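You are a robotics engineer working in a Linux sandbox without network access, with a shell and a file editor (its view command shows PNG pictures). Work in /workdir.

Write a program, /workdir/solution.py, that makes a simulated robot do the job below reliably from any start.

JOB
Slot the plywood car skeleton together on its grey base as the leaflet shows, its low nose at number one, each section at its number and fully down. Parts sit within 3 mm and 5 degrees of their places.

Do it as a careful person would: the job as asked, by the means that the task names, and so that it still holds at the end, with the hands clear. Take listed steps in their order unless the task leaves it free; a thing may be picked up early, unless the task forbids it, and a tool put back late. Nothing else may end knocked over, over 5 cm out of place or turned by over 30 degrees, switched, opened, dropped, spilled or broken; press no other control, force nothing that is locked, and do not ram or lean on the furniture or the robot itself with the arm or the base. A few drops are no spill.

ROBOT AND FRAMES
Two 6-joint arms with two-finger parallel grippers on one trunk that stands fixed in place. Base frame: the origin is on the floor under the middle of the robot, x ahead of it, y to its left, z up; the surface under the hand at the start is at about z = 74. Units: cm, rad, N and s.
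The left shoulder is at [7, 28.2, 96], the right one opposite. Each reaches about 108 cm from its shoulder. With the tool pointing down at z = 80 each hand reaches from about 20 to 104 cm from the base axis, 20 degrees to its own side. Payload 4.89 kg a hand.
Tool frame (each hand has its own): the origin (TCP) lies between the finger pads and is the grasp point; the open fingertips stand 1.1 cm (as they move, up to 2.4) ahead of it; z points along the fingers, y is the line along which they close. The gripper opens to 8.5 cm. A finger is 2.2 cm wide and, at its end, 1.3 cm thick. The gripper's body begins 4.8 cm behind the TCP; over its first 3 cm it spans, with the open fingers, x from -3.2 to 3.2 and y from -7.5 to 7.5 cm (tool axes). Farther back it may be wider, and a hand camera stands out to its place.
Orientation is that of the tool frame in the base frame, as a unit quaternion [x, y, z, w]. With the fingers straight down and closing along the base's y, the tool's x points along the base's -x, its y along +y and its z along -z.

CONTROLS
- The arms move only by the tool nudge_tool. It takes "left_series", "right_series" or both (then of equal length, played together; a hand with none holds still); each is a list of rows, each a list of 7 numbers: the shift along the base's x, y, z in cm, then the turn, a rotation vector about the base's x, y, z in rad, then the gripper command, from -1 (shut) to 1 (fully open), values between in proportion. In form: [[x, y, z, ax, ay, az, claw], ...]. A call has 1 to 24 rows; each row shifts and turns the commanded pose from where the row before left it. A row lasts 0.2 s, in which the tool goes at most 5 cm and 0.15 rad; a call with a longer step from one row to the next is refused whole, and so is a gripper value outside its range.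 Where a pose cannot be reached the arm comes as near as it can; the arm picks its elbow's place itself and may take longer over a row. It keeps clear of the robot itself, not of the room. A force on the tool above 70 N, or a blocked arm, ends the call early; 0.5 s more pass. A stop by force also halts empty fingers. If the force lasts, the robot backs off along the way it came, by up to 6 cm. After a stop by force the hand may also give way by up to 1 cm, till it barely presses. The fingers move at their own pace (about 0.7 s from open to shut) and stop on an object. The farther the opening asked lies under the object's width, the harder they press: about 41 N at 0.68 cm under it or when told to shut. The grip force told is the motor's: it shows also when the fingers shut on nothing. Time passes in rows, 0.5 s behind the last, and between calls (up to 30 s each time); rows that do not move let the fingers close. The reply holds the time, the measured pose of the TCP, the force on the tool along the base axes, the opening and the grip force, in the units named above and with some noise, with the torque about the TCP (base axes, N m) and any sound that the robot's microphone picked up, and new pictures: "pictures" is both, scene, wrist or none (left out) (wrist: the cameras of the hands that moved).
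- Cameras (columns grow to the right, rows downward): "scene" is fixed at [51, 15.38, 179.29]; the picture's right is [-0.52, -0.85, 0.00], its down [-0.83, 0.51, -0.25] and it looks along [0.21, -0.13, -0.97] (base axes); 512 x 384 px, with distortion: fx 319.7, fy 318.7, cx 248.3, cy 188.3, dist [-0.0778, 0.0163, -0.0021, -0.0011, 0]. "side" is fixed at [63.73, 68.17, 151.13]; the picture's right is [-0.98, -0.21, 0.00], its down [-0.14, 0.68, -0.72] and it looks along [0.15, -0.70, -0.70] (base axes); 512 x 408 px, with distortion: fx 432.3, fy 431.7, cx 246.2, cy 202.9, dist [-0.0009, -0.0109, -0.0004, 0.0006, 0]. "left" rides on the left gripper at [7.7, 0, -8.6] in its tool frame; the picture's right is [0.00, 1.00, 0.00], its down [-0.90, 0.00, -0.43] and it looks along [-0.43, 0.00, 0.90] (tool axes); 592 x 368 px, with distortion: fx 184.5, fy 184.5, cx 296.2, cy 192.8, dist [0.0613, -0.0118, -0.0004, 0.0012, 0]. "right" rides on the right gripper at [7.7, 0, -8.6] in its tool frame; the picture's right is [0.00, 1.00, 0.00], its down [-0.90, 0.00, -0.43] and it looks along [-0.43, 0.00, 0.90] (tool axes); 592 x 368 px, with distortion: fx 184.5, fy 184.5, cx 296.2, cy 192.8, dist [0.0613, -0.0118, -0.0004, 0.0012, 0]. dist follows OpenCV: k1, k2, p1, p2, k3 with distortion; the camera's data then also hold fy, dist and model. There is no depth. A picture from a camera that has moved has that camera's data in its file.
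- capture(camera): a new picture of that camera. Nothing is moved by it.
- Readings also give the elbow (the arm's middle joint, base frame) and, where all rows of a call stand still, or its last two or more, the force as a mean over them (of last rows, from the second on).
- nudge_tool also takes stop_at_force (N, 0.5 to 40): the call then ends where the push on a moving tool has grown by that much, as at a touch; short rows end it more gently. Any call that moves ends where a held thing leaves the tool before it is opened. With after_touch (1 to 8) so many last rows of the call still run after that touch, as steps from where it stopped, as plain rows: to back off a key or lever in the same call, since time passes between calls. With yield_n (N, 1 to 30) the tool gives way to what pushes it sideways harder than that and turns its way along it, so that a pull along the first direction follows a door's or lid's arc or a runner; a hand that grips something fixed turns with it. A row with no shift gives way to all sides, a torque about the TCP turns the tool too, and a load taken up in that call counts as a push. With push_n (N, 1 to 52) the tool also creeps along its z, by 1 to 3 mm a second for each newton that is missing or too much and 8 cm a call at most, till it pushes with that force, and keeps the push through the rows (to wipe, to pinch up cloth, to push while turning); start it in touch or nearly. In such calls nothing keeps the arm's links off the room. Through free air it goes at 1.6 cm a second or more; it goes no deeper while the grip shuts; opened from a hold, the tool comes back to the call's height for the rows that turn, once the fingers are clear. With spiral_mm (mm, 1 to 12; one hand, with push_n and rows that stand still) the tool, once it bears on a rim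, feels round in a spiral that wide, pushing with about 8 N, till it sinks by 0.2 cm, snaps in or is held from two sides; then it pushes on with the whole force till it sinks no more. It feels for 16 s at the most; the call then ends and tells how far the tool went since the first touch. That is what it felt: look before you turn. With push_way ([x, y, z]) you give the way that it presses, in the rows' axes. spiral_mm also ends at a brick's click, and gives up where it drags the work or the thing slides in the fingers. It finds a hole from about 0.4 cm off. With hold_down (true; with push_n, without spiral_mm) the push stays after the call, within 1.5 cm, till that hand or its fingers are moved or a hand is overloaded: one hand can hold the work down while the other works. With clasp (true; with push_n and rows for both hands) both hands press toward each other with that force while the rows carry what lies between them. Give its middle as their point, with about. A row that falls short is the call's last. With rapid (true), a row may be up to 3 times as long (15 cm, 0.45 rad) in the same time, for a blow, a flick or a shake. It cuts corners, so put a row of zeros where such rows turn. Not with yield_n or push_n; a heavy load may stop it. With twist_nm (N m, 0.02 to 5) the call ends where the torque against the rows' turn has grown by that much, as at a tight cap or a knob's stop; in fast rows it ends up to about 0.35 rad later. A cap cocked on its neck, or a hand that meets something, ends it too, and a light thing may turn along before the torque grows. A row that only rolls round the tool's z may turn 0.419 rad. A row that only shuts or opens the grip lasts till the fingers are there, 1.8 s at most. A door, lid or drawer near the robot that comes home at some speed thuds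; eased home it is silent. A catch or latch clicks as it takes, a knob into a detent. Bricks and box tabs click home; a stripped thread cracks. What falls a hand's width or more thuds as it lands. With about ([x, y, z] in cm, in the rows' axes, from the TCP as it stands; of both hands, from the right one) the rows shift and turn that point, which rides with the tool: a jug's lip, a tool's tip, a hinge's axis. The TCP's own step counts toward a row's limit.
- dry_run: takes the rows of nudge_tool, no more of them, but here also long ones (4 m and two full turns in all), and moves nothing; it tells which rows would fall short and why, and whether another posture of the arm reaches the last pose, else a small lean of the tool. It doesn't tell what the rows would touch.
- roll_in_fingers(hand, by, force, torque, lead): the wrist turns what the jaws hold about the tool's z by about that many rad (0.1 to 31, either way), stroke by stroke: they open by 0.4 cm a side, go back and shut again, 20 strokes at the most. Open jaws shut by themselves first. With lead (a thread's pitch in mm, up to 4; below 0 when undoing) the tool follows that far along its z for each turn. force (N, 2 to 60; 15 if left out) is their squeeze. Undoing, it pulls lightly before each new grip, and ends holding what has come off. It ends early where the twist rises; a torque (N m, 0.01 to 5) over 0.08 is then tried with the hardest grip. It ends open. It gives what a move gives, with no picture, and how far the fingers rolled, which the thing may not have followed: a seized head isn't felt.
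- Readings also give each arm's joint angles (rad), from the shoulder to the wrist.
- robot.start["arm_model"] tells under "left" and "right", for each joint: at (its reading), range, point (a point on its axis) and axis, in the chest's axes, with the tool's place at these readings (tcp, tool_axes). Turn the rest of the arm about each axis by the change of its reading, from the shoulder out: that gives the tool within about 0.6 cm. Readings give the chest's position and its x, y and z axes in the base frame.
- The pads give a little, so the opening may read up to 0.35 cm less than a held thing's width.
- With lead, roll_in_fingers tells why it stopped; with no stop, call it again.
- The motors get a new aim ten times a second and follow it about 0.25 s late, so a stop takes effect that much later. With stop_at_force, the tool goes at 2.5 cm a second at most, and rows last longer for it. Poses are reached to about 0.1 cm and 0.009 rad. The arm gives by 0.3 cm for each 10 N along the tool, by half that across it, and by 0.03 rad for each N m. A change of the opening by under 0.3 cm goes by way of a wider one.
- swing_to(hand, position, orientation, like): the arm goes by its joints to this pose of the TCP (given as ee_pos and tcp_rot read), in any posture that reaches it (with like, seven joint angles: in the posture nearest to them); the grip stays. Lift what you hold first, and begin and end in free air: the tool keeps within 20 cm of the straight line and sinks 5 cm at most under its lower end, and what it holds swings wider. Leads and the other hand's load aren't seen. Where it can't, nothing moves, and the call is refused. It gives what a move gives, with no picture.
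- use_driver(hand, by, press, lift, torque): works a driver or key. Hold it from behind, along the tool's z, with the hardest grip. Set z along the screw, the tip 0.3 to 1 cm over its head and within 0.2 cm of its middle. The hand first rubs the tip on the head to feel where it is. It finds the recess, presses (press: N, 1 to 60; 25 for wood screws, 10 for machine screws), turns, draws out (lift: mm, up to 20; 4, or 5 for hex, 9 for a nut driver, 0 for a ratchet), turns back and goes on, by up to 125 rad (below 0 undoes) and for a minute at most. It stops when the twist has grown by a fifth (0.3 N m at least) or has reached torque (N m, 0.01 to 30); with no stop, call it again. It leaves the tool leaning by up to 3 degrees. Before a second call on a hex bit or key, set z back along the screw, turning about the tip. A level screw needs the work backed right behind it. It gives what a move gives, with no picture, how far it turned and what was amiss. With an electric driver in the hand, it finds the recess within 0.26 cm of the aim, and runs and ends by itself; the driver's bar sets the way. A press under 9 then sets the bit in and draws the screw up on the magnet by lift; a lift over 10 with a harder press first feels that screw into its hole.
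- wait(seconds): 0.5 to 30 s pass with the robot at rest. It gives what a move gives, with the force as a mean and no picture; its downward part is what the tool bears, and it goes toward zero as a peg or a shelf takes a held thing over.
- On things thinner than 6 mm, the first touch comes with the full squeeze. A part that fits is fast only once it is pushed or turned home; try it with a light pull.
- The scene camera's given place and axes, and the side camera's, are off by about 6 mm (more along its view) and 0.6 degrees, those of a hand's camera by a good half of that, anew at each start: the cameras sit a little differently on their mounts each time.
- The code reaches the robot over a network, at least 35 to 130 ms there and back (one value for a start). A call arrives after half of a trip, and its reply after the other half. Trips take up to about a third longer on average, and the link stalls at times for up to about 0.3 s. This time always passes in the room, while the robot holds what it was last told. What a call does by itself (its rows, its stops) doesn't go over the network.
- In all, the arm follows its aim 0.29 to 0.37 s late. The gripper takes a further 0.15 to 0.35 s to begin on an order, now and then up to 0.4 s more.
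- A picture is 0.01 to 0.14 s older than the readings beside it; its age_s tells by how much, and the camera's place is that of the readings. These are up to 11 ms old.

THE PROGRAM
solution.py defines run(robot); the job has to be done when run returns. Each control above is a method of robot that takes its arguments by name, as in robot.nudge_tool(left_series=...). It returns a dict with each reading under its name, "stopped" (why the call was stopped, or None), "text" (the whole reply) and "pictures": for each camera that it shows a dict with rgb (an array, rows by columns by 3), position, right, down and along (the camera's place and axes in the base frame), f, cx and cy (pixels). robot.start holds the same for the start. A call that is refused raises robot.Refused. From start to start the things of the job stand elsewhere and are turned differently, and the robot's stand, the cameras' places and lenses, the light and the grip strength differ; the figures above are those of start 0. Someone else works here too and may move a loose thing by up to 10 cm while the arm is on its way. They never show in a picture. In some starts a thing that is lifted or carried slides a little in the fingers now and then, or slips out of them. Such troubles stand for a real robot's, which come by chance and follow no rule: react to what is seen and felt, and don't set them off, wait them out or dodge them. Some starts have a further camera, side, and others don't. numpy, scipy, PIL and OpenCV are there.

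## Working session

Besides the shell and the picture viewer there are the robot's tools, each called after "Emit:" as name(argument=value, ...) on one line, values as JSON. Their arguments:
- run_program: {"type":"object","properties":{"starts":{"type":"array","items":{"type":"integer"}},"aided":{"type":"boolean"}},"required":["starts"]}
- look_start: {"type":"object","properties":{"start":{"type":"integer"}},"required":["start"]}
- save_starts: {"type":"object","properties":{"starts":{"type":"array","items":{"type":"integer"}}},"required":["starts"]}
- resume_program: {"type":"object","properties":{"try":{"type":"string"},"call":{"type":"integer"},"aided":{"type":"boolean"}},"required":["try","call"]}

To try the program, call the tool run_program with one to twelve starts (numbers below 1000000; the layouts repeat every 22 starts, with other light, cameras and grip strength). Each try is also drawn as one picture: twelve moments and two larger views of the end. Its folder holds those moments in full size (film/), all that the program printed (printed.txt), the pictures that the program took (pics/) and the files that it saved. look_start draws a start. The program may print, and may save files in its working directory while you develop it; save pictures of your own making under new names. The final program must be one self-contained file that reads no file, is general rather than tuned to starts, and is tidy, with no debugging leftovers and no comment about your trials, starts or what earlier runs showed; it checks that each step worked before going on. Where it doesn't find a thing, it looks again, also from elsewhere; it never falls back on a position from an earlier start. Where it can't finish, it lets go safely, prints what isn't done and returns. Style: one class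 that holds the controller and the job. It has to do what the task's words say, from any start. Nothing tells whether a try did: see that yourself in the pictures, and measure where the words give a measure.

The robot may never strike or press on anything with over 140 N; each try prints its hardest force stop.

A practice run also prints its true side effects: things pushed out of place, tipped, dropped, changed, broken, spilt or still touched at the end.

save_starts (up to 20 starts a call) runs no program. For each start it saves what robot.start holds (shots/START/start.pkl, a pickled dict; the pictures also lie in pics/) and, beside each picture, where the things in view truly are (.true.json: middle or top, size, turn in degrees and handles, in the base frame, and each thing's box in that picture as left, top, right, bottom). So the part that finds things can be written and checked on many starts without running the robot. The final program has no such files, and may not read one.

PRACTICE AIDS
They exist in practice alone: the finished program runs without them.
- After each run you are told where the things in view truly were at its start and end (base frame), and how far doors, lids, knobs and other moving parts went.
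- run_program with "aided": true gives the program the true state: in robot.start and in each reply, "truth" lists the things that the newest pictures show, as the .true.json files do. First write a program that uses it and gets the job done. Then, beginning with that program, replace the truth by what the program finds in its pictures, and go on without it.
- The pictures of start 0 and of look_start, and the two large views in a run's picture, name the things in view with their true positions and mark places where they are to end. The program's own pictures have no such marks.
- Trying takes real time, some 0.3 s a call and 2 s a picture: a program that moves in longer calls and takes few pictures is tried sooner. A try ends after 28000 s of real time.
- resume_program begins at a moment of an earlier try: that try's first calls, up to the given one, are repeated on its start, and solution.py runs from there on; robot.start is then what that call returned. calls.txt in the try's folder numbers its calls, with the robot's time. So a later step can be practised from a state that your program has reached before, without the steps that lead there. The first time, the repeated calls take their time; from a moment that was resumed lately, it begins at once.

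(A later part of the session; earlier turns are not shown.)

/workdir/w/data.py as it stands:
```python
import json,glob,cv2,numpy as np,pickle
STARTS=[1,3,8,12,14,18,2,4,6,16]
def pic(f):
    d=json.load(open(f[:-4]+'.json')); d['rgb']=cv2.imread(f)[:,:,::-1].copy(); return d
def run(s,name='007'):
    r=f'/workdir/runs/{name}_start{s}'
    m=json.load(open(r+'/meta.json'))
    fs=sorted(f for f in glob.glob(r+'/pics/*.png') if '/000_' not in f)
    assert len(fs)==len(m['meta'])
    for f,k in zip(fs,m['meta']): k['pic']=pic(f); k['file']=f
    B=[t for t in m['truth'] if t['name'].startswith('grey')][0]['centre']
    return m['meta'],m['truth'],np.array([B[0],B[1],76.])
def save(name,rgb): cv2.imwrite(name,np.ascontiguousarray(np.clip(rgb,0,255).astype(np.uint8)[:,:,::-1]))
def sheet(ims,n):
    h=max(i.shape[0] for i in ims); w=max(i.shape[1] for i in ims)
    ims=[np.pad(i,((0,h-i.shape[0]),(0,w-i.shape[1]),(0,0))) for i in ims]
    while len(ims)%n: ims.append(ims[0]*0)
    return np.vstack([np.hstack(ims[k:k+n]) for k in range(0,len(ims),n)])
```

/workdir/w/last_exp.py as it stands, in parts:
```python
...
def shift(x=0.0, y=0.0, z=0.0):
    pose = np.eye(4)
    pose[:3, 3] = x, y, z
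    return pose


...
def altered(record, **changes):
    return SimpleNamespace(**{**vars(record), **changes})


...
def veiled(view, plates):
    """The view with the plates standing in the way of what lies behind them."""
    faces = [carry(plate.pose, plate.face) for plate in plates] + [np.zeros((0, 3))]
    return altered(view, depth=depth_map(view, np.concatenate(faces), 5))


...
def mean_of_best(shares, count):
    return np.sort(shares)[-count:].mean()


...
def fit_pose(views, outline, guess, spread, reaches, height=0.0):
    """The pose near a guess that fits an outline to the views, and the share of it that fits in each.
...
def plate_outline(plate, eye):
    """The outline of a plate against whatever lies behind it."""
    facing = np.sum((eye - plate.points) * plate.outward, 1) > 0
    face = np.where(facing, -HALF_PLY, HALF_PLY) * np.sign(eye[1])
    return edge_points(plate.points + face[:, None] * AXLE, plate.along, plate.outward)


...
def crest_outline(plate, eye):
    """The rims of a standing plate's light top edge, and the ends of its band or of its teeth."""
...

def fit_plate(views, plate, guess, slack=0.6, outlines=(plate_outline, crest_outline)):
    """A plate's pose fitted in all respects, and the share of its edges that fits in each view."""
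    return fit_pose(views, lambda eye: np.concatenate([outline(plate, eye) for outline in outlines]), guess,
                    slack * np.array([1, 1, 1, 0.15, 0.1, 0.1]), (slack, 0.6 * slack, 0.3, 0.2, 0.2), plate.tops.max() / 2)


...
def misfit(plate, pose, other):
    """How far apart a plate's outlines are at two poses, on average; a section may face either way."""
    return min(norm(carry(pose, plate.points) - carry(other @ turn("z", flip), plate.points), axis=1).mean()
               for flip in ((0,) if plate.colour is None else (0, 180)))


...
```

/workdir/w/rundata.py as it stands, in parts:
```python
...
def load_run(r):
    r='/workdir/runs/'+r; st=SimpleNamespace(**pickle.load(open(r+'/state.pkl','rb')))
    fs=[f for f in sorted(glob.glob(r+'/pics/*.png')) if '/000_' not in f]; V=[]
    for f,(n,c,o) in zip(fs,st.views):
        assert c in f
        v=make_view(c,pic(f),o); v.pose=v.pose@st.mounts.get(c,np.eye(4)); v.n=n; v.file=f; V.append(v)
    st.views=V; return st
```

```bash
cd /workdir && grep -B10 "friction done" runs/024_start0/log.txt | cut -c1-170; for s in 0 6 1 2; do echo "== $s"; awk '/friction done/{f=1} f' runs/024_start$s/log.txt | grep -E "EXP|n1 d\[0. 0. 0.\]|n13 d\[0. 0. 6|seconds|force': 3" | cut -c1-170 | awk '{$2="";print}' | head -34; done
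```

```text
#55 t114 L n1 d[ 0.    0.   -0.25] r0.000 g0.0  -> [17.97 50.06  0.35] F[-1.8, 0.3, 5.5] T[0.04, 0.06, 0.03] o0.0 32.8N
#56 t115 L n2 d[0.  0.6 0. ] r0.000 g0.0  -> [18.03 50.49  0.35] F[-0.1, -3.3, 5.0] T[-0.06, 0.02, 0.01] o0.0 33.2N
#57 t116 L n2 d[0.  0.6 0. ] r0.000 g0.0  -> [18.   51.05  0.38] F[0.6, -3.8, 6.2] T[-0.05, 0.04, -0.02] o0.0 32.9N
#58 t117 L n2 d[0.  0.6 0. ] r0.000 g0.0  -> [18.04 51.65  0.36] F[-0.4, -3.4, 6.0] T[-0.08, 0.04, 0.02] o0.0 32.9N
#59 t118 L n2 d[0.  0.6 0. ] r0.000 g0.0  -> [18.01 52.35  0.36] F[-0.4, -3.5, 6.4] T[-0.04, 0.04, 0.01] o0.0 33.1N
#60 t120 L n2 d[0.  0.6 0. ] r0.000 g0.0  -> [17.93 52.99  0.38] F[-0.6, -4.5, 4.8] T[-0.06, 0.01, 0.0] o0.0 32.9N
#61 t121 L n2 d[-0.6  0.   0. ] r0.000 g0.0  -> [17.52 53.14  0.37] F[3.5, -1.2, 6.7] T[-0.02, -0.01, 0.04] o0.0 32.3N
#62 t122 L n2 d[-0.6  0.   0. ] r0.000 g0.0  -> [16.93 53.11  0.37] F[2.3, -0.1, 4.7] T[0.02, -0.02, 0.03] o0.0 33.3N
#63 t123 L n2 d[-0.6  0.   0. ] r0.000 g0.0  -> [16.32 53.08  0.36] F[3.8, -0.2, 6.5] T[-0.03, -0.05, 0.0] o0.0 33.4N
#64 t124 L n2 d[-0.6  0.   0. ] r0.000 g0.0  -> [15.74 53.05  0.38] F[2.4, -1.7, 4.6] T[-0.01, 0.0, 0.01] o0.0 33.0N
EXP friction done
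== 0
EXP  done
EXP  0.81 [-3.32 49.88 -1.8 ] x[-0.01, 1.0, 0.0] y[-0.0, -0.0, 1.0] z[1.0, 0.01, 0.0]
#76  L n16 d[ 0. 0. -1.5] r0.000 g8.5 {'stop_at_force': 3} -> [-0.43 55.3 -0.95] F[-0.7, -0.2, 0.8] T[0.04, -0.04, 0.01] o8.52 0.1N stopped in row 15 (left hand):
#79  L n1 d[0. 0. 0.] r0.000 g7.9 -> [-0.38 55.27 -0.71] F[-0.05, -0.18, 0.76] T[-0.02, -0.03, 0.04] o7.97 0.5N
#82  L n13 d[0. 0. 6.] r0.000 g7.9 -> [-0.5 55.3 5.22] F[-0.1, -0.9, 0.0] T[-0.01, -0.01, -0.01] o7.91 0.1N
#84  L n1 d[0 0 0] r0.000 g4.2 {'seconds': 4} -> [-0.47 55.29 5.18] F[0.04, 0.0, 0.11] T[-0.04, 0.04, -0.01] o7.91 0.1N
#85  L n1 d[0 0 0] r0.000 g4.2 {'seconds': 4} -> [-0.48 55.29 5.18] F[0.07, 0.13, -0.08] T[-0.02, -0.03, 0.01] o7.91 0.1N
#86  L n1 d[0. 0. 0.] r0.000 g0.0 -> [-0.45 55.28 5.19] F[-0.03, 0.15, 0.12] T[-0.03, 0.0, 0.02] o0.0 31.2N
#87  L n1 d[0 0 0] r0.000 g4.2 {'seconds': 4} -> [-0.45 55.28 5.19] F[0.1, 0.15, 0.02] T[-0.01, 0.01, 0.03] o0.0 31.1N
EXP  30 2.35 0.0
#91  L n1 d[0. 0. 0.] r0.000 g8.5 -> [-0.35 55.3 0.65] F[-0.12, -0.15, 0.43] T[0.03, -0.02, 0.0] o8.52 0.1N
EXP  0.85 [-1.77 50.37 -1.8 ] x[-0.03, 1.0, 0.0] y[-0.0, -0.0, 1.0] z[1.0, 0.03, 0.0]
#102  L n16 d[ 0. 0. -1.5] r0.000 g7.5 {'stop_at_force': 3} -> [ 0.65 56.71 -0.55] F[0.0, -0.3, 0.2] T[0.01, -0.04, 0.0] o7.53 0.7N stopped in row 15 (left hand):
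#105  L n1 d[0. 0. 0.] r0.000 g6.7 -> [ 0.63 56.7 -0.28] F[-0.27, -0.2, 0.03] T[0.03, 0.03, -0.04] o6.81 0.1N
#108  L n13 d[0. 0. 6.] r0.000 g6.7 -> [ 0.6 56.73 5.63] F[0.0, -1.2, -0.1] T[0.02, 0.0, -0.01] o6.81 0.1N
#110  L n1 d[0 0 0] r0.000 g4.2 {'seconds': 4} -> [ 0.6 56.73 5.63] F[-0.08, 0.1, -0.02] T[0.03, 0.03, -0.02] o6.81 0.1N
#111  L n1 d[0 0 0] r0.000 g4.2 {'seconds': 4} -> [ 0.6 56.73 5.63] F[0.02, -0.03, 0.17] T[0.0, 0.0, 0.01] o6.81 0.0N
#112  L n1 d[0. 0. 0.] r0.000 g0.0 -> [ 0.6 56.73 5.63] F[-0.08, 0.05, -0.07] T[-0.03, 0.0, 0.02] o0.0 33.0N
#113  L n1 d[0 0 0] r0.000 g4.2 {'seconds': 4} -> [ 0.59 56.73 5.63] F[-0.01, -0.05, 0.04] T[-0.01, 0.0, -0.02] o0.0 33.2N
EXP  27 3.7 0.0
#117  L n1 d[0. 0. 0.] r0.000 g8.5 -> [ 0.64 56.71 1.01] F[-0.1, 0.06, -0.03] T[-0.01, -0.02, 0.02] o8.52 0.1N
EXP  0.81 [-1.65 50.21 -1.8 ] x[-0.03, 1.0, 0.0] y[-0.0, -0.0, 1.0] z[1.0, 0.03, 0.0]
#128  L n16 d[ 0. 0. -1.5] r0.000 g8.4 {'stop_at_force': 3} -> [ 0.83 55.77 -0.93] F[-0.3, -0.6, 1.6] T[0.02, 0.02, 0.01] o8.52 0.5N stopped in row 14 (left hand):
#131  L n1 d[0. 0. 0.] r0.000 g7.4 -> [ 0.85 55.8 -0.55] F[-0.51, -0.44, 1.74] T[-0.05, 0.02, -0.05] o7.42 0.8N
#134  L n13 d[0. 0. 6.] r0.000 g7.4 -> [ 0.83 55.77 5.34] F[-0.2, -0.1, 0.3] T[0.02, -0.01, -0.01] o7.42 0.1N
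#136  L n1 d[0 0 0] r0.000 g4.2 {'seconds': 4} -> [ 0.83 55.78 5.35] F[0.09, -0.2, 0.11] T[0.0, 0.03, 0.03] o7.42 0.1N
#137  L n1 d[0 0 0] r0.000 g4.2 {'seconds': 4} -> [ 0.83 55.78 5.35] F[0.12, -0.06, -0.06] T[0.01, -0.02, 0.01] o7.42 0.1N
#138  L n1 d[0. 0. 0.] r0.000 g0.0 -> [ 0.83 55.78 5.35] F[0.34, -0.1, 0.0] T[-0.01, -0.05, 0.0] o0.0 33.2N
#139  L n1 d[0 0 0] r0.000 g4.2 {'seconds': 4} -> [ 0.83 55.78 5.35] F[-0.07, -0.13, -0.08] T[-0.02, -0.01, -0.02] o0.0 33.0N
EXP  33 2.35 0.0
#143  L n1 d[0. 0. 0.] r0.000 g8.5 -> [ 0.89 55.64 0.77] F[0.17, -0.14, 0.13] T[-0.04, -0.01, -0.01] o8.53 0.1N
EXP  0.83 [-1.74 50. -1.8 ] x[-0.04, 1.0, 0.0] y[-0.0, -0.0, 1.0] z[1.0, 0.04, 0.0]
#154  L n16 d[ 0. 0. -1.5] r0.000 g7.7 {'stop_at_force': 3} -> [ 0.79 56.31 -0.63] F[0.4, 0.7, 0.1] T[0.01, 0.03, -0.01] o7.73 0.1N stopped in row 13 (left hand):
#157  L n1 d[0. 0. 0.] r0.000 g6.7 -> [ 0.75 56.23 -0.32] F[-0.43, 0.17, 1.45] T[0.02, 0.03, -0.01] o6.76 1.0N
== 6
EXP  done
EXP  0.74 [-3.5 49.96 -1.8 ] x[-0.0, 1.0, 0.0] y[-0.0, -0.0, 1.0] z[1.0, 0.0, 0.0]
#74  L n16 d[ 0. 0. -1.5] r0.000 g8.5 {'stop_at_force': 3} -> [-0.58 55.34 -0.93] F[-0.6, -0.5, 0.0] T[0.03, -0.05, 0.03] o8.53 0.0N stopped in row 14 (left hand):
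#77  L n1 d[0. 0. 0.] r0.000 g7.8 -> [-0.57 55.33 -0.66] F[-0.08, 0.43, 0.61] T[0.05, -0.01, 0.0] o7.85 1.0N
#80  L n13 d[0. 0. 6.] r0.000 g7.8 -> [-0.53 55.29 5.25] F[1.3, 0.7, 0.0] T[-0.03, 0.01, -0.03] o7.85 0.0N
#82  L n1 d[0 0 0] r0.000 g4.2 {'seconds': 4} -> [-0.53 55.31 5.24] F[-0.09, 0.07, 0.12] T[0.0, -0.01, 0.02] o7.85 0.0N
#83  L n1 d[0 0 0] r0.000 g4.2 {'seconds': 4} -> [-0.54 55.31 5.24] F[0.14, -0.03, 0.0] T[0.01, 0.01, 0.04] o7.85 0.1N
#84  L n1 d[0. 0. 0.] r0.000 g0.0 -> [-0.54 55.31 5.24] F[-0.02, 0.07, 0.11] T[-0.01, 0.02, 0.0] o0.0 28.0N
#85  L n1 d[0 0 0] r0.000 g4.2 {'seconds': 4} -> [-0.54 55.31 5.24] F[0.1, 0.02, -0.12] T[0.0, -0.01, 0.0] o0.0 27.7N
EXP  30 2.35 0.0
#89  L n1 d[0. 0. 0.] r0.000 g8.5 -> [-0.61 55.29 0.76] F[0.17, -0.02, 0.16] T[-0.01, 0.01, 0.01] o8.51 0.0N
EXP  0.75 [-2.78 50.27 -1.8 ] x[0.02, 1.0, 0.0] y[-0.0, -0.0, 1.0] z[1.0, -0.02, -0.0]
#99  L n16 d[ 0. 0. -1.5] r0.000 g7.4 {'stop_at_force': 3} -> [-0.12 56.46 -0.52] F[-0.6, -0.8, -0.6] T[-0.02, 0.02, 0.01] o7.43 0.2N stopped in row 15 (left hand)
#102  L n1 d[0. 0. 0.] r0.000 g6.6 -> [-0.12 56.43 -0.29] F[0.02, 0.12, 0.7] T[-0.03, 0.03, 0.0] o6.66 0.1N
#105  L n13 d[0. 0. 6.] r0.000 g6.6 -> [-0.14 56.46 5.55] F[-0.4, -0.2, 0.3] T[0.03, 0.02, 0.02] o6.66 0.2N
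#107  L n1 d[0 0 0] r0.000 g4.2 {'seconds': 4} -> [-0.14 56.46 5.55] F[0.0, 0.04, 0.06] T[0.01, 0.05, 0.0] o6.66 0.1N
#108  L n1 d[0 0 0] r0.000 g4.2 {'seconds': 4} -> [-0.14 56.46 5.55] F[-0.05, 0.04, -0.1] T[-0.03, -0.01, 0.01] o6.66 0.0N
#109  L n1 d[0. 0. 0.] r0.000 g0.0 -> [-0.14 56.46 5.55] F[0.12, 0.23, -0.12] T[0.0, 0.02, 0.04] o0.02 28.2N
#110  L n1 d[0 0 0] r0.000 g4.2 {'seconds': 4} -> [-0.14 56.46 5.55] F[0.0, 0.12, -0.01] T[-0.04, 0.0, 0.01] o0.02 27.7N
EXP  27 3.7 0.02
#114  L n1 d[0. 0. 0.] r0.000 g8.5 -> [-0.05 56.49 1.21] F[-0.09, -0.11, 0.02] T[0.02, 0.0, 0.01] o8.55 0.1N
EXP  0.81 [-2.69 49.99 -1.8 ] x[0.01, 1.0, 0.0] y[-0.0, -0.0, 1.0] z[1.0, -0.01, -0.0]
#124  L n16 d[ 0. 0. -1.5] r0.000 g8.3 {'stop_at_force': 3} -> [ 0.07 55.34 -0.94] F[0.2, -0.7, 0.2] T[-0.01, 0.05, 0.03] o8.55 0.1N stopped in row 15 (left hand):
#126  L n1 d[0 0 0] r0.000 g4.2 {'seconds': 1.5} -> [ 0.08 55.37 -0.83] F[0.01, 0.01, 0.0] T[-0.01, 0.0, -0.02] o8.23 0.0N
EXP  33 2.35 stopped in row 1 (left hand): the held thing left the tool; the commanded pose is now the measured one
EXP  0.78 [-2.68 49.97 -1.8 ] x[0.01, 1.0, 0.0] y[-0.0, -0.0, 1.0] z[1.0, -0.01, -0.0]
#136  L n16 d[ 0. 0. -1.5] r0.000 g7.6 {'stop_at_force': 3} -> [ 0.16 56.15 -0.61] F[-0.1, -0.4, 0.5] T[-0.02, 0.03, 0.01] o7.61 0.8N stopped in row 14 (left hand)
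#139  L n1 d[0. 0. 0.] r0.000 g6.6 -> [ 0.13 56.13 -0.29] F[-0.18, 0.19, 1.62] T[-0.06, 0.04, 0.02] o6.62 0.9N
#142  L n13 d[0. 0. 6.] r0.000 g6.6 -> [ 0.06 56.11 5.63] F[0.3, -0.1, 0.2] T[0.03, 0.01, 0.0] o6.62 0.0N
#144  L n1 d[0 0 0] r0.000 g4.2 {'seconds': 4} -> [ 0.05 56.11 5.63] F[0.21, -0.1, -0.04] T[-0.02, 0.03, -0.02] o6.62 0.0N
#145  L n1 d[0 0 0] r0.000 g4.2 {'seconds': 4} -> [ 0.05 56.11 5.63] F[0.11, 0.07, -0.01] T[0.0, -0.01, -0.01] o6.62 0.0N
#146  L n1 d[0. 0. 0.] r0.000 g0.0 -> [ 0.05 56.11 5.63] F[-0.11, -0.09, 0.12] T[-0.03, 0.0, -0.01] o0.03 24.3N
#147  L n1 d[0 0 0] r0.000 g4.2 {'seconds': 4} -> [ 0.05 56.11 5.63] F[-0.03, 0.01, 0.12] T[0.01, -0.01, 0.01] o0.03 24.8N
EXP  25 3.7 0.03
== 1
EXP  done
EXP  0.81 [-3.04 49.88 -1.8 ] x[0.0, 1.0, -0.0] y[-0.0, 0.0, 1.0] z[1.0, -0.0, 0.0]
#77  L n16 d[ 0. 0. -1.5] r0.000 g8.4 {'stop_at_force': 3} -> [-0.25 55.09 -0.9 ] F[0.5, 0.5, 0.1] T[-0.01, 0.02, -0.02] o8.51 0.0N stopped in row 15 (left hand):
#80  L n1 d[0. 0. 0.] r0.000 g7.6 -> [-0.22 55.06 -0.57] F[-0.04, -0.38, 1.83] T[-0.06, 0.1, -0.07] o7.64 0.9N
#83  L n13 d[0. 0. 6.] r0.000 g7.6 -> [-0.26 54.99 5.36] F[-0.2, 0.6, -0.4] T[0.05, 0.0, 0.02] o7.64 0.1N
#85  L n1 d[0 0 0] r0.000 g4.2 {'seconds': 4} -> [-0.26 54.98 5.34] F[0.04, 0.11, 0.02] T[0.01, 0.02, 0.0] o7.64 0.1N
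#86  L n1 d[0 0 0] r0.000 g4.2 {'seconds': 4} -> [-0.26 54.98 5.34] F[-0.09, 0.05, -0.13] T[-0.03, 0.0, -0.01] o7.64 0.2N
#87  L n1 d[0. 0. 0.] r0.000 g0.0 -> [-0.26 54.98 5.34] F[0.02, -0.03, -0.21] T[-0.03, 0.01, 0.03] o0.0 24.1N
#88  L n1 d[0 0 0] r0.000 g4.2 {'seconds': 4} -> [-0.26 54.98 5.34] F[-0.08, 0.14, 0.03] T[0.0, 0.05, 0.0] o0.0 24.4N
EXP  30 2.35 0.0
#92  L n1 d[0. 0. 0.] r0.000 g8.5 -> [-0.37 55.34 0.82] F[-0.05, -0.09, -0.09] T[0.01, 0.0, 0.01] o8.49 0.0N
EXP  0.81 [-3.16 49.43 -1.8 ] x[-0.03, 1.0, -0.0] y[-0.0, 0.0, 1.0] z[1.0, 0.03, -0.0]
#104  L n16 d[ 0. 0. -1.5] r0.000 g7.3 {'stop_at_force': 3} -> [-0.9 55.65 -0.49] F[-0.1, -0.7, -0.5] T[0.01, 0.04, -0.02] o7.35 0.2N stopped in row 13 (left hand
#107  L n1 d[0. 0. 0.] r0.000 g6.5 -> [-0.83 55.65 -0.27] F[0.07, 0.27, 0.79] T[-0.02, 0.07, 0.01] o6.6 0.3N
#110  L n13 d[0. 0. 6.] r0.000 g6.5 -> [-0.94 55.89 5.66] F[0.2, -0.5, 0.4] T[0.01, 0.03, 0.0] o6.6 0.1N
#112  L n1 d[0 0 0] r0.000 g4.2 {'seconds': 4} -> [-0.94 55.88 5.65] F[0.09, 0.04, 0.1] T[0.02, 0.03, -0.02] o6.6 0.0N
#113  L n1 d[0 0 0] r0.000 g4.2 {'seconds': 4} -> [-0.94 55.88 5.65] F[-0.05, -0.01, -0.01] T[0.0, 0.01, -0.03] o6.6 0.1N
#114  L n1 d[0. 0. 0.] r0.000 g0.0 -> [-0.95 55.88 5.65] F[-0.15, 0.29, -0.05] T[-0.02, -0.03, 0.0] o0.01 27.2N
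#115  L n1 d[0 0 0] r0.000 g4.2 {'seconds': 4} -> [-0.94 55.88 5.65] F[-0.04, 0.02, -0.01] T[0.0, 0.01, 0.01] o0.01 27.1N
EXP  27 3.7 0.01
#119  L n1 d[0. 0. 0.] r0.000 g8.5 -> [-0.77 55.69 1.17] F[0.17, 0.01, -0.16] T[-0.01, 0.0, -0.04] o8.49 0.1N
EXP  0.85 [-3.12 49.29 -1.8 ] x[-0.02, 1.0, -0.0] y[-0.0, 0.0, 1.0] z[1.0, 0.02, -0.0]
#129  L n16 d[ 0. 0. -1.5] r0.000 g8.2 {'stop_at_force': 3} -> [-0.55 54.67 -0.79] F[-0.2, 0.4, 0.6] T[0.02, -0.01, 0.03] o8.2 0.6N stopped in row 13 (left hand):
#132  L n1 d[0. 0. 0.] r0.000 g7.2 -> [-0.38 54.59 -0.05] F[-0.02, -0.28, 5.93] T[-0.06, -0.1, 0.03] o7.04 2.8N
#135  L n13 d[0. 0. 6.] r0.000 g7.2 -> [-0.51 54.72 0.1 ] F[0.6, -0.2, 0.2] T[-0.01, 0.03, 0.02] o7.47 0.1N stopped in row 4 (left hand): the held thing left the to
#136  L n1 d[0 0 0] r0.000 g4.2 {'seconds': 1.5} -> [-0.53 54.69 0.16] F[0.15, -0.17, -0.21] T[-0.01, -0.02, -0.03] o7.17 0.1N
EXP  33 2.35 stopped in row 4 (left hand): the held thing left the tool; the commanded pose is now the measured one
EXP  0.81 [-3.14 49.3 -1.8 ] x[-0.01, 1.0, -0.0] y[-0.0, 0.0, 1.0] z[1.0, 0.01, -0.0]
#148  L n16 d[ 0. 0. -1.5] r0.000 g7.4 {'stop_at_force': 3} -> [-0.57 55.36 -0.52] F[0.0, 0.6, 0.9] T[-0.07, 0.01, -0.02] o7.42 0.3N stopped in row 13 (left hand):
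#151  L n1 d[0. 0. 0.] r0.000 g6.4 -> [-0.59 55.35 -0.23] F[-0.03, -0.16, 1.8] T[-0.07, 0.08, -0.05] o6.46 0.8N
#154  L n13 d[0. 0. 6.] r0.000 g6.4 -> [-0.62 55.44 5.62] F[-0.2, 0.9, -1.1] T[-0.01, 0.01, 0.02] o6.46 0.1N
#156  L n1 d[0 0 0] r0.000 g4.2 {'seconds': 4} -> [-0.62 55.45 5.62] F[0.19, -0.01, 0.0] T[0.04, -0.03, -0.02] o6.46 0.0N
#157  L n1 d[0 0 0] r0.000 g4.2 {'seconds': 4} -> [-0.62 55.45 5.62] F[-0.01, -0.13, 0.01] T[0.0, 0.01, 0.03] o6.46 0.0N
#158  L n1 d[0. 0. 0.] r0.000 g0.0 -> [-0.62 55.45 5.62] F[-0.07, 0.11, -0.09] T[0.01, 0.01, -0.01] o0.01 25.0N
== 2
EXP  done
EXP  0.74 [-2.91 50.27 -1.8 ] x[-0.0, 1.0, -0.0] y[-0.0, 0.0, 1.0] z[1.0, 0.0, 0.0]
#75  L n16 d[ 0. 0. -1.5] r0.000 g8.3 {'stop_at_force': 3} -> [ 1.04 50.2 -0.82] F[-1.9, -0.4, 4.3] T[0.03, -0.03, 0.01] o8.26 0.9N stopped in row 14 (left hand):
#78  L n1 d[0. 0. 0.] r0.000 g7.5 -> [ 1.05 50.2 -0.65] F[-0.83, 0.08, 1.84] T[0.03, 0.02, 0.03] o7.79 7.3N
#81  L n13 d[0. 0. 6.] r0.000 g7.5 -> [ 1.04 50.31 5.32] F[0.0, 0.0, -0.4] T[0.04, -0.02, 0.01] o7.79 6.3N
#83  L n1 d[0 0 0] r0.000 g4.2 {'seconds': 4} -> [ 1.04 50.31 5.31] F[-0.02, 0.07, -0.15] T[-0.02, 0.02, 0.03] o7.79 6.7N
#84  L n1 d[0 0 0] r0.000 g4.2 {'seconds': 4} -> [ 1.04 50.31 5.31] F[0.09, 0.0, -0.23] T[0.0, 0.02, -0.01] o7.79 6.5N
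#85  L n1 d[0. 0. 0.] r0.000 g0.0 -> [ 1.04 50.31 5.3 ] F[0.07, 0.0, -0.15] T[0.01, 0.0, -0.02] o7.79 28.2N
#86  L n1 d[0 0 0] r0.000 g4.2 {'seconds': 4} -> [ 1.04 50.31 5.3 ] F[-0.11, 0.07, -0.38] T[0.0, 0.01, 0.0] o7.79 28.3N
EXP  30 2.35 7.79
#90  L n1 d[0. 0. 0.] r0.000 g8.5 -> [ 0.96 50.32 0.76] F[-0.02, 0.14, 0.26] T[-0.03, 0.01, 0.03] o8.52 0.0N
EXP  0.79 [-3.01 50.36 -1.8 ] x[0.0, 1.0, -0.0] y[-0.0, 0.0, 1.0] z[1.0, -0.0, 0.0]
#102  L n16 d[ 0. 0. -1.5] r0.000 g8.3 {'stop_at_force': 3} -> [ 0.91 50.44 -0.83] F[-1.2, -0.6, 2.3] T[-0.01, 0.04, 0.04] o8.29 0.2N stopped in row 16 (left hand)
#105  L n1 d[0. 0. 0.] r0.000 g7.5 -> [ 0.91 50.44 -0.65] F[-0.4, -0.33, 1.33] T[-0.02, 0.02, 0.01] o7.79 6.9N
#108  L n13 d[0. 0. 6.] r0.000 g7.5 -> [ 0.9 50.38 5.29] F[-0.4, 0.0, 0.0] T[0.01, -0.01, 0.01] o7.79 6.6N
#110  L n1 d[0 0 0] r0.000 g4.2 {'seconds': 4} -> [ 0.9 50.38 5.28] F[0.06, 0.04, -0.13] T[-0.03, -0.01, -0.01] o7.79 6.5N
#111  L n1 d[0 0 0] r0.000 g4.2 {'seconds': 4} -> [ 0.9 50.38 5.28] F[0.09, -0.02, -0.09] T[-0.02, -0.01, 0.01] o7.79 6.6N
#112  L n1 d[0. 0. 0.] r0.000 g0.0 -> [ 0.9 50.38 5.27] F[-0.15, 0.16, -0.32] T[0.04, -0.01, -0.02] o7.79 27.8N
#113  L n1 d[0 0 0] r0.000 g4.2 {'seconds': 4} -> [ 0.9 50.38 5.27] F[-0.1, 0.03, -0.28] T[0.01, 0.01, 0.0] o7.79 28.2N
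EXP  27 3.7 7.79
#117  L n1 d[0. 0. 0.] r0.000 g8.5 -> [ 0.95 50.4 0.74] F[-0.1, -0.06, 0.08] T[0.04, 0.0, 0.02] o8.5 0.0N
EXP  0.79 [-3.16 50.29 -1.8 ] x[-0.0, 1.0, -0.0] y[-0.0, 0.0, 1.0] z[1.0, 0.0, 0.0]
#128  L n16 d[ 0. 0. -1.5] r0.000 g8.3 {'stop_at_force': 3} -> [ 0.82 50.3 -0.91] F[-1.2, 0.9, -0.4] T[0.03, 0.04, -0.02] o8.5 0.1N stopped in row 15 (left hand):
#131  L n1 d[0. 0. 0.] r0.000 g7.3 -> [ 0.74 50.31 -0.63] F[-0.18, -0.35, 2.25] T[-0.01, 0.03, 0.02] o7.79 17.3N
#134  L n13 d[0. 0. 6.] r0.000 g7.3 -> [ 0.77 50.39 5.26] F[0.7, 0.9, -0.9] T[-0.02, -0.01, 0.0] o7.79 17.1N
#136  L n1 d[0 0 0] r0.000 g4.2 {'seconds': 4} -> [ 0.76 50.37 5.24] F[-0.02, -0.01, -0.13] T[-0.01, 0.02, 0.01] o7.79 17.0N
#137  L n1 d[0 0 0] r0.000 g4.2 {'seconds': 4} -> [ 0.76 50.37 5.24] F[0.03, -0.02, -0.26] T[0.01, 0.01, -0.01] o7.79 17.1N
#138  L n1 d[0. 0. 0.] r0.000 g0.0 -> [ 0.76 50.37 5.24] F[-0.11, 0.02, -0.15] T[-0.03, -0.02, -0.02] o7.79 29.0N
#139  L n1 d[0 0 0] r0.000 g4.2 {'seconds': 4} -> [ 0.76 50.37 5.24] F[-0.13, -0.01, -0.31] T[0.01, 0.01, -0.03] o7.79 29.3N
EXP  33 2.35 7.79
#143  L n1 d[0. 0. 0.] r0.000 g8.5 -> [ 0.73 50.29 0.81] F[-0.05, 0.12, -0.25] T[0.0, 0.0, -0.01] o8.52 0.1N
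EXP  0.74 [-3.27 50.23 -1.8 ] x[-0.0, 1.0, -0.0] y[-0.0, 0.0, 1.0] z[1.0, 0.0, 0.0]
#153  L n16 d[ 0. 0. -1.5] r0.000 g8.3 {'stop_at_force': 3} -> [ 0.71 50.27 -0.85] F[0.6, 0.5, 3.2] T[0.05, 0.01, 0.01] o8.26 1.7N stopped in row 16 (left hand): t
#156  L n1 d[0. 0. 0.] r0.000 g7.3 -> [ 0.62 50.22 -0.61] F[-0.09, -0.21, 1.56] T[-0.02, 0.04, 0.02] o7.78 16.9N
```

```bash
cd /workdir
grep -h "fit_facing" runs/018_*/log.txt runs/022_*/log.txt | python3 -c "
import sys,re
import numpy as np
rows=[]
for l in sys.stdin:
    m=re.search(r'fit_facing (.*) share \[(.*?)\] moved \[(.*?)\] \[(.*?)\] misfit (\S+)',l)
    d=[float(x) for x in m.group(3).split()]; r=[float(x) for x in m.group(4).split()]
    half=17 if 'profile' in m.group(1) else 7
    rows.append((d[2]-half*abs(np.sin(np.radians(r[1]))), m.group(1), m.group(2), d, r[1]))
rows.sort()
print(len(rows))
for r in rows[:22]: print(round(r[0],2), r[1:])
"
grep -h -A1 "capture" runs/022_*/log.txt | grep fit_wheel | python3 -c "
import sys,re
rows=[]
for l in sys.stdin:
    m=re.search(r'share (\S+) moved \[(.*?)\] \[(.*?)\] +at \[(.*?)\]',l)
    d=[float(x) for x in m.group(2).split()]; p=[float(x) for x in m.group(4).split()]
    if p[2]>10: rows.append((-max(map(abs,d)),m.group(1),d))
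rows.sort(); print(len(rows), rows[:8])
"
```

```text
384
-2.95 ('section 4', '0.96', [-0.95, 0.0, -1.51], 11.91)
-1.4 ('section 2', '0.92', [0.13, 0.0, -1.38], -0.2)
-1.24 ('section 3', '0.96', [0.03, -0.0, -1.23], -0.12)
-1.09 ('section 4', '0.95', [0.11, -0.0, -1.05], -0.36)
-1.04 ('the near side profile', '0.82', [-0.15, 0.0, -0.49], 1.84)
-0.92 ('section 7', '0.96', [-0.32, 0.0, -0.42], 4.07)
-0.74 ('section 2', '0.96', [0.0, 0.0, -0.69], 0.44)
-0.66 ('section 1', '0.96', [-0.02, 0.0, -0.62], -0.36)
-0.56 ('section 2', '0.98', [-0.0, 0.0, -0.56], 0.04)
-0.55 ('the near side profile', '0.67', [-0.2, 0.0, -0.32], 0.77)
-0.54 ('the near side profile', '0.89', [-0.06, 0.0, -0.32], 0.75)
-0.46 ('section 5', '0.97', [0.09, 0.0, -0.43], -0.25)
-0.46 ('section 3', '0.95', [-0.04, 0.0, -0.44], 0.15)
-0.45 ('section 5', '0.98', [-0.05, 0.0, -0.43], -0.14)
-0.39 ('section 3', '0.96', [0.03, -0.0, -0.35], -0.36)
-0.36 ('section 7', '0.92', [-0.19, -0.0, -0.15], 1.72)
-0.36 ('section 4', '0.97', [-0.1, 0.0, -0.33], 0.23)
-0.33 ('section 6', '0.96', [-0.18, 0.0, -0.0], 2.67)
-0.23 ('section 1', '0.61', [0.01, 0.0, -0.1], -1.08)
-0.21 ('the far side profile', '0.89', [0.04, 0.0, -0.14], 0.23)
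-0.19 ('section 1', '0.66', [-0.01, -0.0, -0.05], -1.17)
-0.19 ('section 1', '0.67', [0.11, -0.0, -0.02], -1.4)
48 [(-0.25, '0.99', [-0.05, -0.06, -0.25]), (-0.16, '0.99', [-0.02, -0.06, -0.16]), (-0.13, '0.96', [0.04, -0.13, -0.03]), (-0.13, '0.99', [-0.01, -0.13, -0.05]), (-0.13, '1.0', [-0.05, 0.1, -0.13]), (-0.13, '1.0', [0.05, -0.13, 0.03]), (-0.11, '0.86', [-0.01, -0.01, 0.11]), (-0.11, '0.93', [0.0, 0.11, -0.1])]
```

```bash
cd /workdir/w && cat rundata.py env.py wset.py sub.py ov.py; ls
```

```text
from env import *
import pickle
def load_run(r):
    r='/workdir/runs/'+r; st=SimpleNamespace(**pickle.load(open(r+'/state.pkl','rb')))
    fs=[f for f in sorted(glob.glob(r+'/pics/*.png')) if '/000_' not in f]; V=[]
    for f,(n,c,o) in zip(fs,st.views):
        assert c in f
        v=make_view(c,pic(f),o); v.pose=v.pose@st.mounts.get(c,np.eye(4)); v.n=n; v.file=f; V.append(v)
    st.views=V; return st
import sys,glob,time; sys.path.insert(0,'/workdir/w')
from data import *
for _f in sorted(glob.glob('/workdir/src/[a-y]_*.py')): exec(compile(open(_f).read(),_f,'exec'))
np.set_printoptions(precision=3,suppress=True,linewidth=170)
def mv(k):
    c=k['cam']; return make_view(c,k['pic'],k['hands'][c][1] if c in HANDS else None)
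from data import run
from rundata import *
import re
TRUTH={'021_start2':[(72.9,7.6,76.7,-86)],'021_start9':[(73.9,1.6,78.7,74),(78.2,-23,77.5,179),(78.6,-24.9,77.5,-178),(97.5,-17.4,76.7,-78)],
'021_start11':[(71.6,-6.3,78.7,-75),(91.7,-27.1,75.5,31),(99.1,-18.1,74.7,97)],'021_start12':[(78,7,78.6,89),(82.3,-14.8,77.5,103)],'021_start14':[(72.4,-1.8,78.5,-99),(121.7,-23.6,76.7,-171)],'021_start16':[(71,-5.5,78.7,-90)],
'021_start4':[(88.7,-17.2,77.5,-45),(95,-19,77.5,-139),(82.3,14.3,76.3,115)]}
def builder(r):
    st=load_run(r)
    b=SkeletonBuilder.__new__(SkeletonBuilder)
    b.kit=st.kit;b.arms=st.arms;b.profiles=st.plates[:2];b.sections=st.plates[2:];b.pockets=st.pockets;b.loose_wheels=[];b.tried_grips=[]
    L=open('/workdir/runs/'+r+'/log.txt').read().split('\n')
    i=max(k for k,l in enumerate(L) if l.startswith('== inspect')); ns=[]
    for l in L[i+1:]:
        if l.startswith(('== place','== put')): break
        m=re.match(r'#(\d+) capture',l)
        if m: ns.append(int(m[1]))
    b.views=[v for v in st.views if v.n in ns]
    return b
def sub(path, old, new, count=1):
    path='/workdir/src/'+path; s=open(path).read(); assert old in s, (path, old[:70]); open(path,'w').write(s.replace(old,new,count))
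import sys,glob,cv2,numpy as np
# ov.py rundir ncols patterns...
r=sys.argv[1]; n=int(sys.argv[2]); fs=[]
for p in sys.argv[3:]: fs+=sorted(glob.glob(f'/workdir/runs/{r}/{p}'))
W=1800//n; ims=[]
for f in fs:
    i=cv2.imread(f); z=min(W/i.shape[1],W*0.8/i.shape[0]); i=cv2.resize(i,None,fx=z,fy=z,interpolation=cv2.INTER_CUBIC)[:,:W]
    cv2.putText(i,f.split('/')[-1][:-4],(3,16),0,.55,(0,255,255),2); ims.append(i)
rows=[]
for k in range(0,len(ims),n):
    g=ims[k:k+n]; h=max(i.shape[0] for i in g)
    row=np.hstack([np.pad(i,((0,h-i.shape[0]),(0,W-i.shape[1]),(0,0))) for i in g]); rows.append(np.pad(row,((0,0),(0,W*n-row.shape[1]),(0,0))))
cv2.imwrite('/workdir/w/a.png',np.vstack(rows))
a.png
a.txt
b.png
b.txt
ba1.py
c.png
c4_0.txt
c4_1.txt
cal.pkl
data.py
drops.py
e1.py
e2.py
ed1.py
ed2.py
ed3.py
env.py
exp1.txt
exp2.txt
f1.pkl
f2.pkl
he0.pkl
kin.py
l1.txt
l2.txt
last_exp.py
lib.py
lostset.py
m.png
m0.png
m1.png
motion.py
ov.py
rundata.py
sol_018.py
src_v2
src_v3a
src_v3b
src_v3c
sub.py
t_a2.py
t_a3.py
t_a4.py
t_a5.py
t_arm.py
t_b1.py
t_b2.py
t_b3.py
t_c1.py
t_c2.py
t_c3.py
t_c4.py
t_cal.py
t_disc.py
t_e.py
t_e2.py
t_fix.py
t_i1.py
t_i2.py
t_leaf.py
t_lost.py
t_lost2.py
t_lost3.py
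t_model.py
t_plan.py
t_plan2.py
t_rack.py
t_seat.py
t_sec.py
t_sec2.py
t_w1.py
t_w2.py
t_w3.py
t_w4.py
t_w5.py
t_w6.py
t_wheel.py
t_wheel2.py
up.py
wset.py
```

```bash
cd /workdir/w && cp -r ../src src_v3d && cat > t_seat2.py <<'E'
from rundata import *
import re,os
def new_sits(views, plate, goal, free):
    def outline(eye): return np.concatenate([plate_outline(plate, eye), crest_outline(plate, eye)])
    fits=[]
    for rise in (0.0,0.9,1.8):
        slack=0.6+rise/3
        fits.append(fit_pose(views, outline, shift(z=rise)@goal, slack*np.array([1,1,1,.15,.1,.1])*free,(slack, 0.6 * slack, 0.3, 0.2, 0.2), plate.tops.max() / 2))
    share, pose = max([(mean_of_best(shares, 2), pose) for pose, shares in fits], key=first)
    return share, misfit(plate,pose,goal)
out=[]
for r in sorted(glob.glob('/workdir/runs/022_*')):
    r=os.path.basename(r); st=load_run(r); L=open('/workdir/runs/'+r+'/log.txt').read().split('\n')
    V={v.n:v for v in st.views}; placed=[]
    for i,l in enumerate(L):
        if l.startswith('   fit_plate') and 'capture right' in L[i-1] and 'capture left' in L[i-2] and 'd[0. 0. 3.]' in L[i-3]:
            name=re.match(r'   fit_plate (.*) share',l)[1]; plate=[p for p in st.plates if p.name==name][0]
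            vs=[V[int(re.match(r'#(\d+)',L[i-k])[1])] for k in (2,1)]
            others=[p for p in st.plates[:st.plates.index(plate)] if p.placed] if False else [p for p in st.plates[:[q.name for q in st.plates].index(name)]]
            others=[altered(p,pose=st.kit@p.seats[0]) for p in others]
            vs=[veiled(v,others) for v in vs]; goal=st.kit@plate.seats[0]
            res=[new_sits(vs,plate,goal,np.array(f)) for f in ((1,1,1,1,1,1),(1,.1,1,.3,1,.1))]
            out.append((r,name,*np.round(np.ravel(res),2)))
a=np.array([o[2:] for o in out]); print(len(a),np.percentile(a,[5,50,90,97],axis=0))
for o in out:
    if o[3]>.22 or o[5]>.22 or o[2]<.58 or o[4]<.58: print(*o)
E
python3 t_seat2.py
```

```text
91 [[0.64  0.055 0.64  0.05 ]
 [0.77  0.15  0.77  0.12 ]
 [0.89  0.27  0.91  0.25 ]
 [0.943 0.363 0.933 0.339]]
022_start30 the far side profile 0.77 0.3 0.78 0.29
022_start30 the near side profile 0.57 0.36 0.59 0.33
022_start30 section 1 0.72 0.32 0.74 0.33
022_start30 section 3 0.81 0.27 0.72 0.16
022_start30 section 4 0.74 0.23 0.74 0.16
022_start30 section 5 0.79 0.29 0.8 0.11
022_start31 section 6 0.53 0.07 0.48 0.05
022_start33 the far side profile 0.78 0.25 0.78 0.25
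022_start33 the near side profile 0.65 0.23 0.65 0.22
022_start33 section 1 0.68 0.37 0.69 0.36
022_start36 the far side profile 0.65 0.25 0.64 0.23
022_start37 the near side profile 0.67 0.27 0.68 0.26
022_start40 the far side profile 0.6 0.35 0.63 0.31
022_start40 section 7 0.73 0.27 0.74 0.25
022_start41 the far side profile 0.77 1.03 0.77 1.03
022_start45 the near side profile 0.75 1.3 0.75 1.29
```

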